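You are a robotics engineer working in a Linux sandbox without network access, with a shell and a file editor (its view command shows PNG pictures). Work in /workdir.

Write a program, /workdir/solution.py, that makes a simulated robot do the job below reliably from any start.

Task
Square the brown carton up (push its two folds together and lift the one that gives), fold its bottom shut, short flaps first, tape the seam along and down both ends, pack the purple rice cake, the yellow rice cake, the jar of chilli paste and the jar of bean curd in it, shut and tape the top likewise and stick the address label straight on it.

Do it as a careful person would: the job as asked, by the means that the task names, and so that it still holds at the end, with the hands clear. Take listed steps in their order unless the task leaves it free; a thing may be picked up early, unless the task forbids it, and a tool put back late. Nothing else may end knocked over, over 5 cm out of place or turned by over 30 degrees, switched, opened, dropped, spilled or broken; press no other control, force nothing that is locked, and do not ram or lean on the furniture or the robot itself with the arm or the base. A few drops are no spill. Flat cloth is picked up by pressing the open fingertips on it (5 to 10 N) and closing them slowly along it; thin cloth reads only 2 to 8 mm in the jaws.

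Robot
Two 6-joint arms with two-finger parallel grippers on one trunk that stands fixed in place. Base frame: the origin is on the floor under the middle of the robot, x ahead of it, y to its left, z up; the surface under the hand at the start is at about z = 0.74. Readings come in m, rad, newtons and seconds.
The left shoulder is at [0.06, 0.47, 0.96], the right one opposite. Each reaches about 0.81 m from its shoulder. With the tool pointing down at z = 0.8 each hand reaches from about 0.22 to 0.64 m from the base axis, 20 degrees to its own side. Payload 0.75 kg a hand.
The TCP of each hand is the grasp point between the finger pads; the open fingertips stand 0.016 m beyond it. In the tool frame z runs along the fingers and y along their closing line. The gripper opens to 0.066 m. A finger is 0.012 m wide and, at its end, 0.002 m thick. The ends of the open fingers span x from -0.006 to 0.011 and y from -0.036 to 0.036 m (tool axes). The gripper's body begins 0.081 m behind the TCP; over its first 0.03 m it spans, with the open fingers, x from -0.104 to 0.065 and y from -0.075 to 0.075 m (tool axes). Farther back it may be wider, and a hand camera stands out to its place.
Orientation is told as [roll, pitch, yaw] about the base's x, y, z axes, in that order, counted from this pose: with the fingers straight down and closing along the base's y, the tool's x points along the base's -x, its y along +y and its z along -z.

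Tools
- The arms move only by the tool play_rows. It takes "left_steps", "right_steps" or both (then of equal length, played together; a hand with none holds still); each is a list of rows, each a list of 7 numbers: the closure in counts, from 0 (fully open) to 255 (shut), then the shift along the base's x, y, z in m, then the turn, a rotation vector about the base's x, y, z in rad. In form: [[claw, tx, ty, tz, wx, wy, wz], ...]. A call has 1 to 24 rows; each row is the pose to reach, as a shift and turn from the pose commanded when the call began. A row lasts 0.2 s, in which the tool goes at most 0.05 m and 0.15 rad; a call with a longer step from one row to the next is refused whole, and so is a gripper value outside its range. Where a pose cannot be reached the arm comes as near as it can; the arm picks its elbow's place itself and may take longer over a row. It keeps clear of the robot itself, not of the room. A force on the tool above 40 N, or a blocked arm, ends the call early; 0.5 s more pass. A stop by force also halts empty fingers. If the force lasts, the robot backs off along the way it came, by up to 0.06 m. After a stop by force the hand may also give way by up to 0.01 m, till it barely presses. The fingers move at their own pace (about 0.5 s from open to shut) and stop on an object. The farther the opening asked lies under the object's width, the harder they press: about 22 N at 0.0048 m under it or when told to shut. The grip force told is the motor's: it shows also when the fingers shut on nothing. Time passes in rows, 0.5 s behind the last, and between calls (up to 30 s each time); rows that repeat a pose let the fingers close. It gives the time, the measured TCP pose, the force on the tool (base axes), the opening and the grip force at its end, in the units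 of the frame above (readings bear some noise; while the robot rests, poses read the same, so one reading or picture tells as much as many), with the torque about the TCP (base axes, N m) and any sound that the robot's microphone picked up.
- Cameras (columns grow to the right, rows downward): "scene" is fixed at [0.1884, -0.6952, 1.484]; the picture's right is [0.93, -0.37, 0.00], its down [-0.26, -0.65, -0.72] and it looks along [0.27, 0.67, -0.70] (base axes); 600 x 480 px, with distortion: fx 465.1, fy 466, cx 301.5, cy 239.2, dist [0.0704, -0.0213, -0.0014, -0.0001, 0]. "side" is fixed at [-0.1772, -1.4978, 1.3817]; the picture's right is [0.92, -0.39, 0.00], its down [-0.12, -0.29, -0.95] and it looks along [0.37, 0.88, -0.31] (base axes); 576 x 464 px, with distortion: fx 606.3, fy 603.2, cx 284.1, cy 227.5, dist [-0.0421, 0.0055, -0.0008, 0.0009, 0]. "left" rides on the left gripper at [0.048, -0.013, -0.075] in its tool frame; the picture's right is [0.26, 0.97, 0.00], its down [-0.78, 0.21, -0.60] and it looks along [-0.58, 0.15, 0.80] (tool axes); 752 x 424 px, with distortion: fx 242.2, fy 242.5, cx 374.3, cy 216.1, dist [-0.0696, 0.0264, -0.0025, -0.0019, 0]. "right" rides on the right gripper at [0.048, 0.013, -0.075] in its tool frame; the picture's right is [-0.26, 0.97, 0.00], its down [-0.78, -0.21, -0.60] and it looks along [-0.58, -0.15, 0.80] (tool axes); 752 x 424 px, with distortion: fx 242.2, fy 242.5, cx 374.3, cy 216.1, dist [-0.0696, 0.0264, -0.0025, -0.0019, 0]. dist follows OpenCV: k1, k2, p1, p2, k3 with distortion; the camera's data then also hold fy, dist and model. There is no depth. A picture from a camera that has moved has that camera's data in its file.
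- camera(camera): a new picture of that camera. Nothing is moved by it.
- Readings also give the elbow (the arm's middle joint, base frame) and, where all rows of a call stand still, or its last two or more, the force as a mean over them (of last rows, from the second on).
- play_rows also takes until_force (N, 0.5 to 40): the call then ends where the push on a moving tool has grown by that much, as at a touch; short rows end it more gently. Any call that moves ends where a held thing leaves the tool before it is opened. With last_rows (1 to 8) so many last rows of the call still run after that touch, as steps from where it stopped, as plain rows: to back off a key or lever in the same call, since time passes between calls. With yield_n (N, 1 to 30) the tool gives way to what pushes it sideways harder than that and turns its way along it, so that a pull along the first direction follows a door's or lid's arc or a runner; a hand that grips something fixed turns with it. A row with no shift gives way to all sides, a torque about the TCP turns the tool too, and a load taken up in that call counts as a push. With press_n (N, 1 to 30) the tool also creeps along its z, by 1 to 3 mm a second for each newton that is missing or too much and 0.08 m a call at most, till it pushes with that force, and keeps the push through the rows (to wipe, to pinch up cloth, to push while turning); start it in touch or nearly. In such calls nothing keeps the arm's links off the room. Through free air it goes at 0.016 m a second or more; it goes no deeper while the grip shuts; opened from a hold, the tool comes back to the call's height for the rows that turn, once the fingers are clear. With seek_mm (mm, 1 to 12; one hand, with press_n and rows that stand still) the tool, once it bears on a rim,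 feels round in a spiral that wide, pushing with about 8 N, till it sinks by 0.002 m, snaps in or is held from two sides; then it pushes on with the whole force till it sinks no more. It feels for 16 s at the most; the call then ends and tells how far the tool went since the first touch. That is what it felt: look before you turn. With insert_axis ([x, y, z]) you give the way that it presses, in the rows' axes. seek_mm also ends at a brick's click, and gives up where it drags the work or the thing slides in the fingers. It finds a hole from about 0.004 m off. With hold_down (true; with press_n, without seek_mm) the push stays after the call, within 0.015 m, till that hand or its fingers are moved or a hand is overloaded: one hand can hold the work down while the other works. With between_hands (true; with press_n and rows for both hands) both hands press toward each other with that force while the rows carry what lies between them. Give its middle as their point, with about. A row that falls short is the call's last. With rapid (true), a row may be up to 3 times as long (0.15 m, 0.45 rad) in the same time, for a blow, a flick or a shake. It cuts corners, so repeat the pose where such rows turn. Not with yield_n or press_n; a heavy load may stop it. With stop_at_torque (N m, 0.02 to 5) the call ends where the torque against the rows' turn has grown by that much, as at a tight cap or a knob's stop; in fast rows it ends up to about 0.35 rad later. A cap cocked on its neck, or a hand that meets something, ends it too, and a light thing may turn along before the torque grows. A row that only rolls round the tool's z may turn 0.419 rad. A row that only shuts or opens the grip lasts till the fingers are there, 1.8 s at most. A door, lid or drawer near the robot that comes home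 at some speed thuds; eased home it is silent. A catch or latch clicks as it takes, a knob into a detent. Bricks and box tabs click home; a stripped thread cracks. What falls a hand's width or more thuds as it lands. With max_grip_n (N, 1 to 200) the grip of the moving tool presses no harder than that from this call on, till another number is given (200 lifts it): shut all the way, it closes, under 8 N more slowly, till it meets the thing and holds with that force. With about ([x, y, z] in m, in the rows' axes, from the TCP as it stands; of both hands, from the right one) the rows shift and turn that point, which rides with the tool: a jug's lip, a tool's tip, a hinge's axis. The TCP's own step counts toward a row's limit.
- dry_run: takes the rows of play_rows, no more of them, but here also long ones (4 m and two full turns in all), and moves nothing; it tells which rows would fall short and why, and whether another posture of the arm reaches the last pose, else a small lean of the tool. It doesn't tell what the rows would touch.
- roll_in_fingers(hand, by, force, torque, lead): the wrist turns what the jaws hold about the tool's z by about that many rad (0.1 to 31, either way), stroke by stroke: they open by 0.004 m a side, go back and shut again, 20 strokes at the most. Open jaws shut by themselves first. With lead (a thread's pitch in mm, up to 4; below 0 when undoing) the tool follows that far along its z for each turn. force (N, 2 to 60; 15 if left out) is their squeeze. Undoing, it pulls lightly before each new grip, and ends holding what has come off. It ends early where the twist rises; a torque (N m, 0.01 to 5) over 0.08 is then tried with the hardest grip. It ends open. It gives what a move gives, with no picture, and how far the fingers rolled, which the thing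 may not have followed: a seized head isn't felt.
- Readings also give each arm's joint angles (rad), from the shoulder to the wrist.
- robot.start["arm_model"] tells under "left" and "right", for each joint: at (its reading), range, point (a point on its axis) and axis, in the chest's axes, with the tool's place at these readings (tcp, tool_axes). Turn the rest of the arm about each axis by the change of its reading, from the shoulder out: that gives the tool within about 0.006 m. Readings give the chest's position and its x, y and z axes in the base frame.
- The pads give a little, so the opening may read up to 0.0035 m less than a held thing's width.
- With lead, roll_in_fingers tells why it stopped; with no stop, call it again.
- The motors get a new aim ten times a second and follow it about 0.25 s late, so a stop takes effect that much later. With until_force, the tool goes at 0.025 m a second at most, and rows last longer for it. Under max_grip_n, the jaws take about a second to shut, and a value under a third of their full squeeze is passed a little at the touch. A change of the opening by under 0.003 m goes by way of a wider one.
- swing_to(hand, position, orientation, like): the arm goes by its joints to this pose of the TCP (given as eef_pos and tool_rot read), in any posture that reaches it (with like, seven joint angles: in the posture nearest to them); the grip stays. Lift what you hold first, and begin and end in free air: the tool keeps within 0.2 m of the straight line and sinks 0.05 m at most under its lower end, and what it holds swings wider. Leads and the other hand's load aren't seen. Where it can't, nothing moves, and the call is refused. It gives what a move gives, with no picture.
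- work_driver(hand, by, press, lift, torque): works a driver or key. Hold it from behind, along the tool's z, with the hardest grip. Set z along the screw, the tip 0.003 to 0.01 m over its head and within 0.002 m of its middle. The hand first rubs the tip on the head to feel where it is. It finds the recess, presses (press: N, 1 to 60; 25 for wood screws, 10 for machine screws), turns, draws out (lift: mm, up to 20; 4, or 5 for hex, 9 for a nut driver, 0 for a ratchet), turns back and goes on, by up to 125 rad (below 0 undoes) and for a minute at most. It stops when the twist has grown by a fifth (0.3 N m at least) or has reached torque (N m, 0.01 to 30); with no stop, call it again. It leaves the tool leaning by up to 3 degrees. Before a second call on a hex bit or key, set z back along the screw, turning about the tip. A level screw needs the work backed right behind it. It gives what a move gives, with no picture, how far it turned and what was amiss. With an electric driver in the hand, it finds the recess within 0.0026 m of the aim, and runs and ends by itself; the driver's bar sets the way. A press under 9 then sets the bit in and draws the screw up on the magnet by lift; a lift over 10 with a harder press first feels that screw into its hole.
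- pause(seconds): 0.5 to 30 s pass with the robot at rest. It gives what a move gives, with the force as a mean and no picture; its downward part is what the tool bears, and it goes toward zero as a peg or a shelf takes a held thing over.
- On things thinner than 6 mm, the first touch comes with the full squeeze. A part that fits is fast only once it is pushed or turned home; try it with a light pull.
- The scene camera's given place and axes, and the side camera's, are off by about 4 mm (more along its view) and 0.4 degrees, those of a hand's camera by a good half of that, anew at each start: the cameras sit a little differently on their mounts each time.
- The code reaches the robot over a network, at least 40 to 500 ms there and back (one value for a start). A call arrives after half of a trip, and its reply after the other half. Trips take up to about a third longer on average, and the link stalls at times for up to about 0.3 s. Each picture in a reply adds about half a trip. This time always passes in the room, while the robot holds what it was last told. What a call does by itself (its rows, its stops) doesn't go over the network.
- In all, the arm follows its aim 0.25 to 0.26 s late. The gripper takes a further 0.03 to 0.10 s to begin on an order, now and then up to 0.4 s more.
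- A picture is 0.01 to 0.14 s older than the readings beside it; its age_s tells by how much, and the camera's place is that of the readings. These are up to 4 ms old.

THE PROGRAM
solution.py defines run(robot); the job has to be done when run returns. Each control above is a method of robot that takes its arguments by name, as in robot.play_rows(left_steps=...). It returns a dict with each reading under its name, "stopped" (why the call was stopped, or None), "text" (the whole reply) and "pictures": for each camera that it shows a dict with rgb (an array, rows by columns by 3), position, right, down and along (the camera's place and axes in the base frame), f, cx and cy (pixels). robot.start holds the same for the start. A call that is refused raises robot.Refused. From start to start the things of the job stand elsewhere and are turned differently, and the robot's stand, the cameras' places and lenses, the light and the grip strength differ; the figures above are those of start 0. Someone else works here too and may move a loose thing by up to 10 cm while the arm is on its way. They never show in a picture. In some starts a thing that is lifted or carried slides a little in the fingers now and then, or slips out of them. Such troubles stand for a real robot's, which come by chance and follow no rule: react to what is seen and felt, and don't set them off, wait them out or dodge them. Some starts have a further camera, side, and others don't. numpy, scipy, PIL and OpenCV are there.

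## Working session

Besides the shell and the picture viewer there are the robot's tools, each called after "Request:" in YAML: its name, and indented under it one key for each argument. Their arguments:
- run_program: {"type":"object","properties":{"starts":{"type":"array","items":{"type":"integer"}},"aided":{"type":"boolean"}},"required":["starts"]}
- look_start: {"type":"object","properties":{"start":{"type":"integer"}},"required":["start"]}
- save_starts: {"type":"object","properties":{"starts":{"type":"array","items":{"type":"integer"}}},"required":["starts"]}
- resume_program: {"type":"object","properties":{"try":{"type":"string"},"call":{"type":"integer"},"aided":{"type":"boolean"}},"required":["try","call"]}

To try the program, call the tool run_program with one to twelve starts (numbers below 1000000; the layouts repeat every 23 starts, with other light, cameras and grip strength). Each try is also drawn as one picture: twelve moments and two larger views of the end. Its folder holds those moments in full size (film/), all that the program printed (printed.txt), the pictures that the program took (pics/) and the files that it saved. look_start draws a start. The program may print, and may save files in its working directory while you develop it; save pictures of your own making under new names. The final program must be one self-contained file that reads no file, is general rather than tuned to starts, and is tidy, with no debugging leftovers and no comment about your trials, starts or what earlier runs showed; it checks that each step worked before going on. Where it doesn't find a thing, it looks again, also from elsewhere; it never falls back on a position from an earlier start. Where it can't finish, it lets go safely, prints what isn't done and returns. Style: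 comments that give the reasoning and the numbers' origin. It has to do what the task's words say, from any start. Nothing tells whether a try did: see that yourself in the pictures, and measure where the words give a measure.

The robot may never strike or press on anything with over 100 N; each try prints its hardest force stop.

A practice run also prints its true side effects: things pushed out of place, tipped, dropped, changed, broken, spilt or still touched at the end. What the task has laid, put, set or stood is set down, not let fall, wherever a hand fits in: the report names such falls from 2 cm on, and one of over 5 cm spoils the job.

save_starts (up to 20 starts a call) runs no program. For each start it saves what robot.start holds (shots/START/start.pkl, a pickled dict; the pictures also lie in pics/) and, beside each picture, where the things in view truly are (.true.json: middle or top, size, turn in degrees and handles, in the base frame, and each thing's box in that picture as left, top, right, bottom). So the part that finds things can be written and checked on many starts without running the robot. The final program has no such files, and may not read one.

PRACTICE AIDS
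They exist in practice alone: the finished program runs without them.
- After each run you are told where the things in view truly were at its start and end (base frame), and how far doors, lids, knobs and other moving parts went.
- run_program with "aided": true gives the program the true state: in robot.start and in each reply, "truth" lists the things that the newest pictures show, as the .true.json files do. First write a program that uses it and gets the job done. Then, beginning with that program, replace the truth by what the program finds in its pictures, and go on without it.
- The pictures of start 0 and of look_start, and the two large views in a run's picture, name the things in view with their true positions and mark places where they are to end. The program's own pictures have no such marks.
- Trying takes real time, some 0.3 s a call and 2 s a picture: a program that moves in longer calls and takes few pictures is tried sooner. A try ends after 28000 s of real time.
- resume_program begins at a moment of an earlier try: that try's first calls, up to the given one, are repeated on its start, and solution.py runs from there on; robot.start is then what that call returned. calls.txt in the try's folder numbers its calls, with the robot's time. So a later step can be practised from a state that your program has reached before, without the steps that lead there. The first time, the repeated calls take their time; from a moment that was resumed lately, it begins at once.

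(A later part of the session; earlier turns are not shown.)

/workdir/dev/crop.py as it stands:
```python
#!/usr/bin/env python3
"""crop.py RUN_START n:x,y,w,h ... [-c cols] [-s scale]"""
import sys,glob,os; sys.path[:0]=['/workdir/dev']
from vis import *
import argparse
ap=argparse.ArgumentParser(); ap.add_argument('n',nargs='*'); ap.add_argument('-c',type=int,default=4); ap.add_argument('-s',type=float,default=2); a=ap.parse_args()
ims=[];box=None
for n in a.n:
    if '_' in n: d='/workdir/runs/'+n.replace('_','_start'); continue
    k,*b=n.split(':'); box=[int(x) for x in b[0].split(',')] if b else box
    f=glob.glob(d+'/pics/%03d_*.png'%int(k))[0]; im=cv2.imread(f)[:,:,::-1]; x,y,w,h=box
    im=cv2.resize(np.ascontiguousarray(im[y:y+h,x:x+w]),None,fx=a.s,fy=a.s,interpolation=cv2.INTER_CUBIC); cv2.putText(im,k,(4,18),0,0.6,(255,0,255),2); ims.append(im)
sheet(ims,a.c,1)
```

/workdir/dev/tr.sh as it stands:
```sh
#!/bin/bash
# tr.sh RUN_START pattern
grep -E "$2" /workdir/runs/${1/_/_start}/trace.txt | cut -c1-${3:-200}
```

View /workdir/pics/t.png

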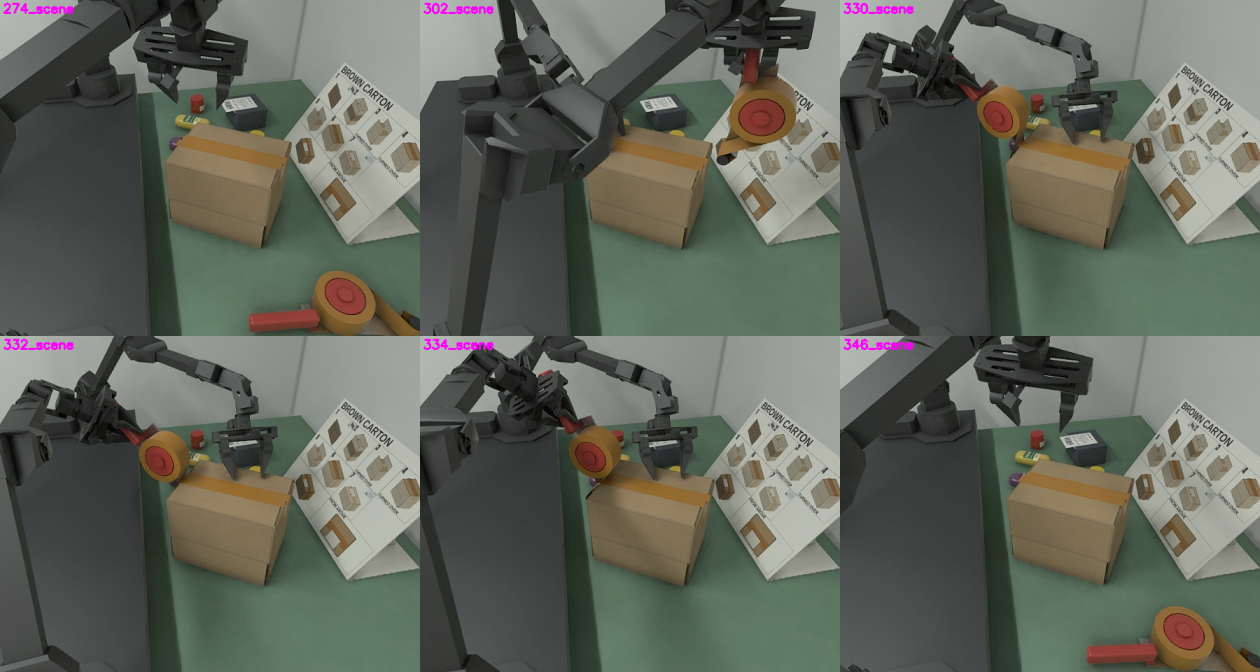

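```bash
cd /workdir; python3 dev/show.py 072_11 | cut -c130-340;  python3 dev/show.py 072_16 | cut -c100-340; python3 dev/show.py 072_11 m0:0 2>/dev/null | head -1; python3 - <<'E'
import glob
for r in ('11','16','3'):
    print(r,[f.split('/')[-1][:3] for f in sorted(glob.glob('/workdir/runs/072_start%s/pics/*right.png'%r))])
E
```

```text
090r 127s 128l 129r 143s 144l 145r 155s 156l 157r 167s 168l 169r 184s 185l 186r 189r 191r 193r 211s 212l 214s 215l 222s 228s 231s 238s 240s 243s 245s 247s 259s 260l 261r 263s 264l 265r 266s 267l 268r 274s 275l 2
093s 094l 095r 106s 107l 108r 118s 119l 120r 130s 131l 132r 144s 145l 146r 149r 152r 157r 177s 178l 181s 182l 189s 195s 198s 205s 208s 210s 212s 214s 226s 227l 228r 230s 231l 232r 233s 234l 235r 241s 242l 243r 246r 248r 264s 265l 272s 278s 2
11 ['000', '003', '007', '046', '050', '075', '086', '090', '129', '145', '157', '169', '186', '189', '191', '193', '261', '265', '268', '276', '279', '283', '348', '352', '355', '363', '366', '368', '432', '436', '439']
16 ['000', '003', '006', '033', '037', '077', '095', '108', '120', '132', '146', '149', '152', '157', '228', '232', '235', '243', '246', '248', '313', '317', '320', '328', '331', '334', '385']
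3 ['000', '003', '007', '059', '063', '091', '102', '106', '132', '142', '146', '171', '181', '185', '221', '236', '247', '257', '270', '273', '275', '279', '346', '350', '353', '361', '364', '366', '429', '433', '436', '444', '447', '449', '512', '516', '519']
```

```bash
cd /workdir; python3 dev/crop.py 072_11 189:150,0,450,300 279 366 072_16 149 246 331 072_3 273 364 444 -c 3 -s 1.1
```

```text
(990, 1485, 3)
```

View /workdir/pics/t.png

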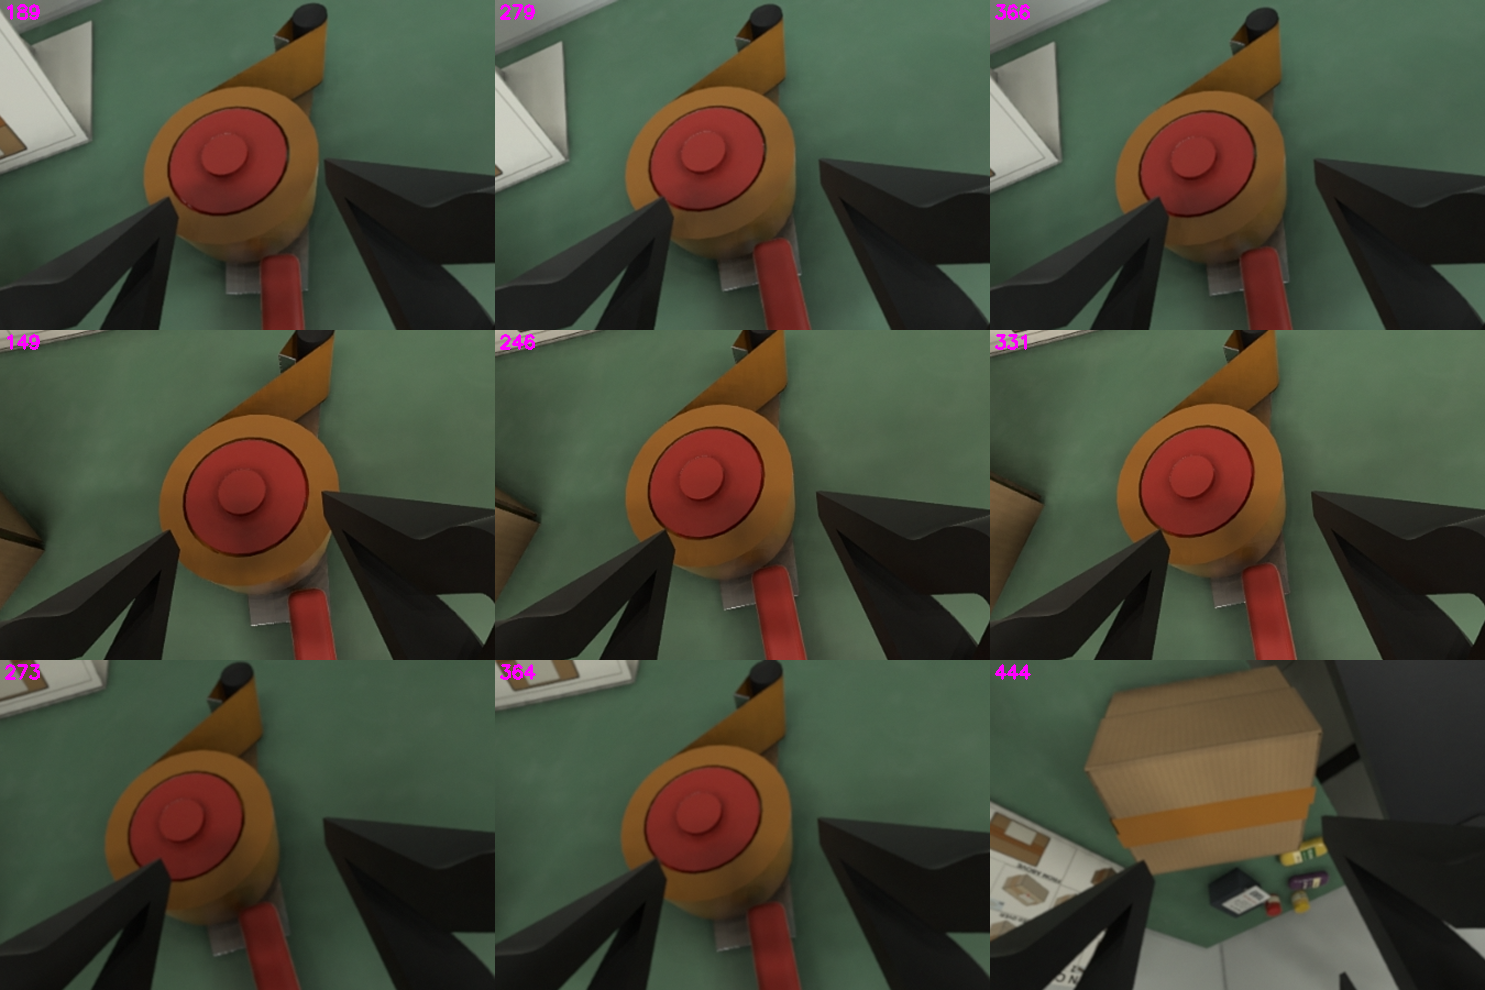

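```bash
cd /workdir; nproc; grep -lE "find_again" runs/*/trace.txt; grep -E "find_again|NOT FOUND" runs/0{68,69,70,71,72}*/trace.txt | cut -c1-140 | head -20; for f in runs/0{69,71,72}*/trace.txt; do python3 - $f <<'E'
import sys,re,numpy as np
last={}
for l in open(sys.argv[1]):
    m=re.match(r' *(\d+) find (.*?) \[ *([-\d.]+) +([-\d.]+) +([-\d.]+) *\]',l)
    if m:
        p=np.array([float(m[3]),float(m[4])]); k=m[2]
        if k in last and 0.03<np.linalg.norm(p-last[k][1])<0.125 and k!='flat carton': print(sys.argv[1][5:16],k,last[k],m[1],p)
        if k=='flat carton' and k in last and np.linalg.norm(p-last[k][1])>0.02 and int(m[1])-int(last[k][0])<12: print(sys.argv[1][5:16],k,last[k],m[1],p)
        last[k]=(m[1],p)
E
done
```

```text
2
runs/072_start1/trace.txt
runs/072_start1/trace.txt: 440 find tape gun NOT FOUND [  0.697  -0.333 130.   ]
runs/072_start1/trace.txt: 450 #292 find_again:217 r p582.1,-241.8,740.2 e2,-2,0 F-4,-2,-2 w66
071_start11 yellow rice cake ('36', array([0.29, 0.35])) 486 [0.4  0.35]
071_start16 tape gun ('4', array([ 0.44, -0.41])) 232 [ 0.43 -0.44]
072_start1/ jar of chilli paste ('35', array([0.45, 0.19])) 36 [0.43 0.23]
072_start16 tape gun ('5', array([ 0.43, -0.41])) 224 [ 0.44 -0.44]
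072_start4/ tape gun ('6', array([ 0.44, -0.4 ])) 289 [ 0.45 -0.43]
072_start4/ yellow rice cake ('60', array([0.27, 0.28])) 710 [0.31 0.26]grep: runs/068*/trace.txt: No such file or directory
```

```bash
cd /workdir; dev/tr.sh 072_1 "find|pick|set_aside" 130 | head -34; grep -hE "find (purple|yellow|jar)" runs/069_start1/trace.txt | cut -c1-100
```

```text
   5 find flat carton [   0.47   -0.1  -104.91] err -2,-1,-1 920/0.97
   5 find tape gun [ 0.42 -0.43  8.96] err -8,-2,-1 526/0.96
   5 find purple rice cake [0.33 0.18 1.68] err -3,-9,-1 989/1.00
   5 find yellow rice cake [  0.32   0.33 -93.81] err -1,-13,-2 526/0.92
   5 find jar of chilli paste [0.47 0.17 0.93] err 5,-2,0 216/0.99
   5 find jar of bean curd [0.55 0.16 1.64] err 6,-3,0 257/1.00
   5 find leaflet [ 0.83 -0.18  0.  ]  
   5 find label feeder [ 0.51  0.29 -0.27] err -3,10,-0 312/0.76
  17 #8 pick:95 l p323.8,176.2,828.6 e-2,0,0 F0,-1,2 w66
  17 find purple rice cake [0.33 0.18 6.94] err -9,-8,4 148/1.00
  19 #10 pick:103 l p324.2,177.2,809.0 e-1,0,0 F0,0,2 w66
  20 #11 pick:104 l p337.7,176.4,761.6 e0,-2,1 F-2,2,2 w66
  22 #12 pick:105 l p339.2,175.8,761.2 e1,-3,0 F0,2,1 w49
  23 #13 pick:110 l p337.4,177.7,810.5 e0,-1,-1 F0,0,-4 w49
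  28 #14 set_aside:139 l p449.7,442.1,809.4 e-2,2,-2 F0,0,0 w49
  30 #15 set_aside:140 l p452.1,442.2,762.8 e0,2,3 F-3,0,11 w49
  31 #16 set_aside:142 l p451.5,442.1,760.9 e-1,2,1 F-3,1,12 w66
  32 #17 set_aside:144 l p433.4,439.2,826.1 e0,-1,-3 F2,0,-2 w66
  35 #18 pick:95 l p432.8,163.9,838.3 e-3,-1,-2 F1,0,1 w66
  35 find jar of chilli paste [0.45 0.19 4.71] err -5,-15,0 118/1.00
  36 #20 pick:95 l p409.5,182.8,837.1 e-1,0,-4 F1,-2,0 w66
  36 find jar of chilli paste [0.43 0.23 0.36] err -10,-5,0 99/0.99
  38 #22 pick:95 l p391.4,228.0,838.1 e0,0,-3 F0,-2,0 w66
  38 find jar of chilli paste [0.43 0.23 1.18] err -9,-1,0 110/0.99
  39 #24 pick:103 l p402.7,232.4,822.6 e0,1,-1 F-1,2,0 w66
  40 #25 pick:104 l p427.2,229.4,778.6 e-1,-1,-1 F-2,1,1 w66
  42 #26 pick:105 l p429.1,229.3,778.9 e1,-1,-1 F-2,1,1 w51
  43 #27 pick:110 l p429.2,230.0,828.5 e1,0,-2 F-1,-2,-3 w51
  47 #28 set_aside:139 l p380.4,220.1,829.0 e0,0,-1 F2,-2,-3 w51
  49 #29 set_aside:140 l p380.4,220.8,780.8 e0,1,2 F-2,1,5 w51
  50 #30 set_aside:142 l p379.0,221.3,777.0 e-1,1,-2 F0,-1,1 w66
  51 #31 set_aside:144 l p364.1,252.6,839.5 e-3,0,-1 F2,-1,-2 w66
  55 #32 pick:95 l p508.8,162.4,840.0 e-1,1,-1 F0,0,1 w66
  55 find jar of bean curd [ 0.54  0.16 -0.42] err -4,-3,0 92/1.00
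   5 find purple rice cake [0.33 0.17 1.63] err -2,-12,-1 984/1.00
   5 find yellow rice cake [  0.33   0.33 -94.2 ] err 0,-13,-2 526/0.92
   5 find jar of chilli paste [0.47 0.17 1.85] err 6,-3,0 217/0.99
   5 find jar of bean curd [0.55 0.16 1.68] err 6,-4,0 257/1.00
  18 find purple rice cake [0.33 0.17 6.69] err -10,-12,4 145/0.99
  36 find jar of chilli paste [ 0.46  0.17 -1.39] err -9,-4,0 97/1.00
```

```bash
cd /workdir; python3 dev/crop.py 072_11 346:385,80,215,290 -s 4 -c 1; python3 dev/show.py 072_4 | tr ' ' '\n' | tail -22 | tr '\n' ' '; dev/tr.sh 072_4 "label|press" 150 | tail -32
```

```text
(1160, 860, 3)
669s 671s 673s 684s 685l 686r 688s 689l 690r 691s 692l 693r 695l 710s 711l 712r 728s 729l 730r 732s 733l 734r    6 find label feeder [0.46 0.34 1.01] err -16,11,1 599/0.84
1239 #653 take_label:16 l p454.6,334.9,814.9 e-1,-1,0 F-2,1,0 w66
1239 find label feeder [0.47 0.33 4.89] err -6,6,5 193/0.88
1248 #656 take_label:23 l p364.8,325.7,843.5 e-4,3,0 F0,1,1 w30
1249 #657 take_label:24 l p381.1,325.9,824.3 e-2,2,0 F-1,1,2 w30
1250 #658 take_label:24 l p383.8,322.6,824.0 e0,-1,0 F-1,1,2 w30
1251 #659 take_label:25 l p411.6,325.8,822.8 e-2,-1,-1 F-2,1,2 w30
1252 #660 take_label:25 l p413.6,323.9,824.7 e0,-3,1 F-1,0,-2 w30
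1253 #661 take_label:25 l p414.2,326.2,823.9 e1,0,0 F0,0,0 w30
1255 #662 take_label:26 l p415.3,326.6,827.7 e2,0,4 F-10,1,12 w4
1259 #663 take_label:27 l p376.9,322.1,989.6 e3,-1,6 F0,0,-2 w0
1263 #664 stick_label:46 l p390.5,39.5,965.9 e-2,-2,0 F-2,2,0 w0 | r p420.5,-26.7,948.7 e-2,0,3 F-4,-4,-1 w30
1264 #665 stick_label:47 l p388.7,41.2,945.2 e-4,0,0 F1,0,0 w0
1265 #666 stick_label:47 l p389.9,40.8,944.6 e-2,-1,-1 F-2,3,0 w0
1266 #667 stick_label:47 l p393.7,40.4,947.0 e1,-1,1 F-2,4,-1 w0
1267 #668 stick_label:47 l p394.3,43.0,945.8 e2,1,0 F0,-2,2 w0
1272 #672 stick_label:49 l p376.3,57.6,876.4 e5,2,3 F3,-2,2 w0
1274 #673 press:43 r p441.2,8.9,869.6 e0,-1,4 F1,1,1 w30
1275 #674 press:44 r p440.4,7.8,858.6 e0,-2,3 F0,-2,16 w29
1277 #675 stick_label:51 l p374.2,58.0,873.1 e3,3,0 F0,-1,0 w15
1279 #676 stick_label:52 l p343.4,77.6,880.7 e3,2,0 F2,-3,-2 w15
1280 #677 stick_label:53 l p313.7,95.1,944.4 e3,0,-1 F2,-2,-2 w15
1282 #678 stick_label:55 r p440.5,8.1,873.0 e0,-2,-2 F1,2,-2 w30
1283 #679 press:43 r p409.8,30.1,868.2 e-2,1,3 F1,1,1 w30
1285 #680 press:44 r p408.8,28.4,857.8 e-3,-1,2 F-1,-3,16 w29
1286 #681 stick_label:55 r p409.6,30.0,874.6 e-2,1,-1 F-2,0,-2 w30
1287 #682 press:43 r p386.1,48.5,868.3 e0,3,3 F3,3,6 w30
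1289 #683 press:44 r p386.3,46.0,858.1 e0,0,3 F2,0,12 w29
1291 #684 stick_label:57 r p369.2,18.1,945.0 e-1,-2,-1 F3,5,1 w30
1305 done label
```

View /workdir/pics/t.png

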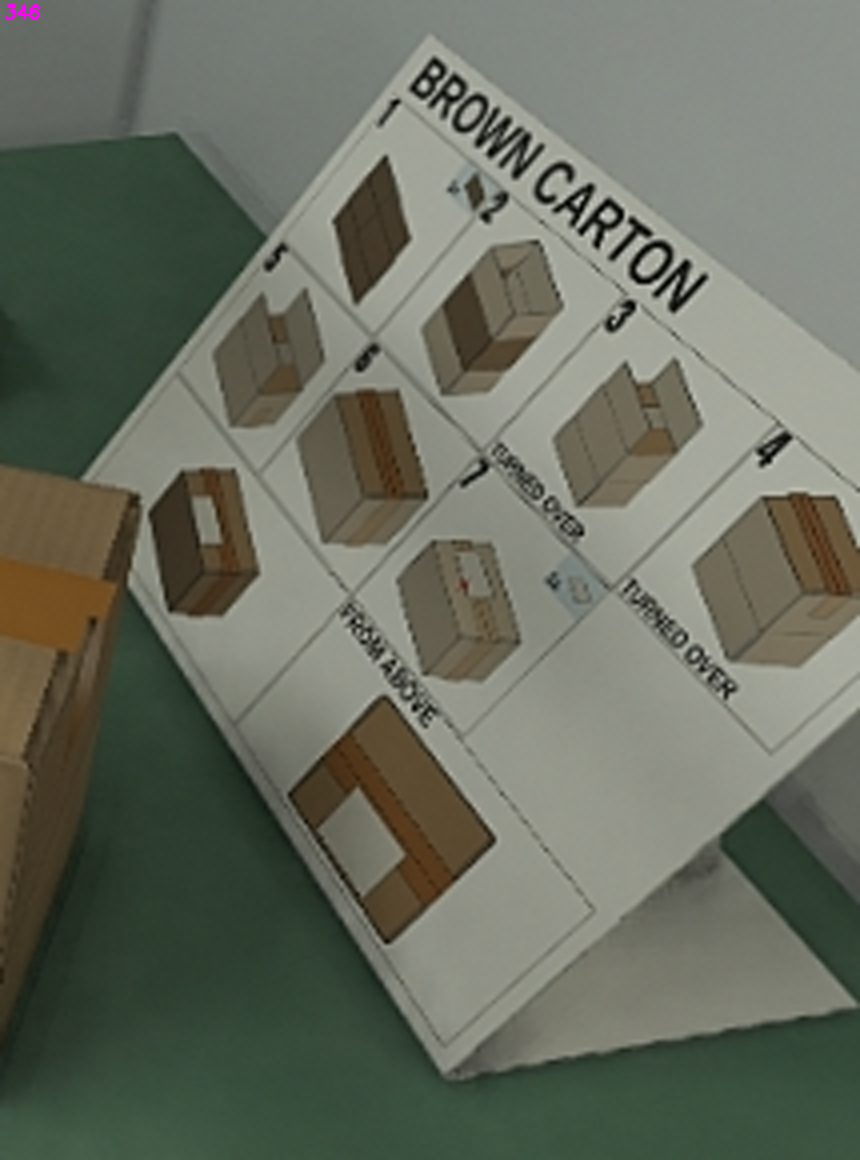

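```bash
cd /workdir; python3 dev/show.py 072_4 695 710 711 712 729 730 -c 2 -s 0.9
```

```text
(1296, 1354, 3)
```

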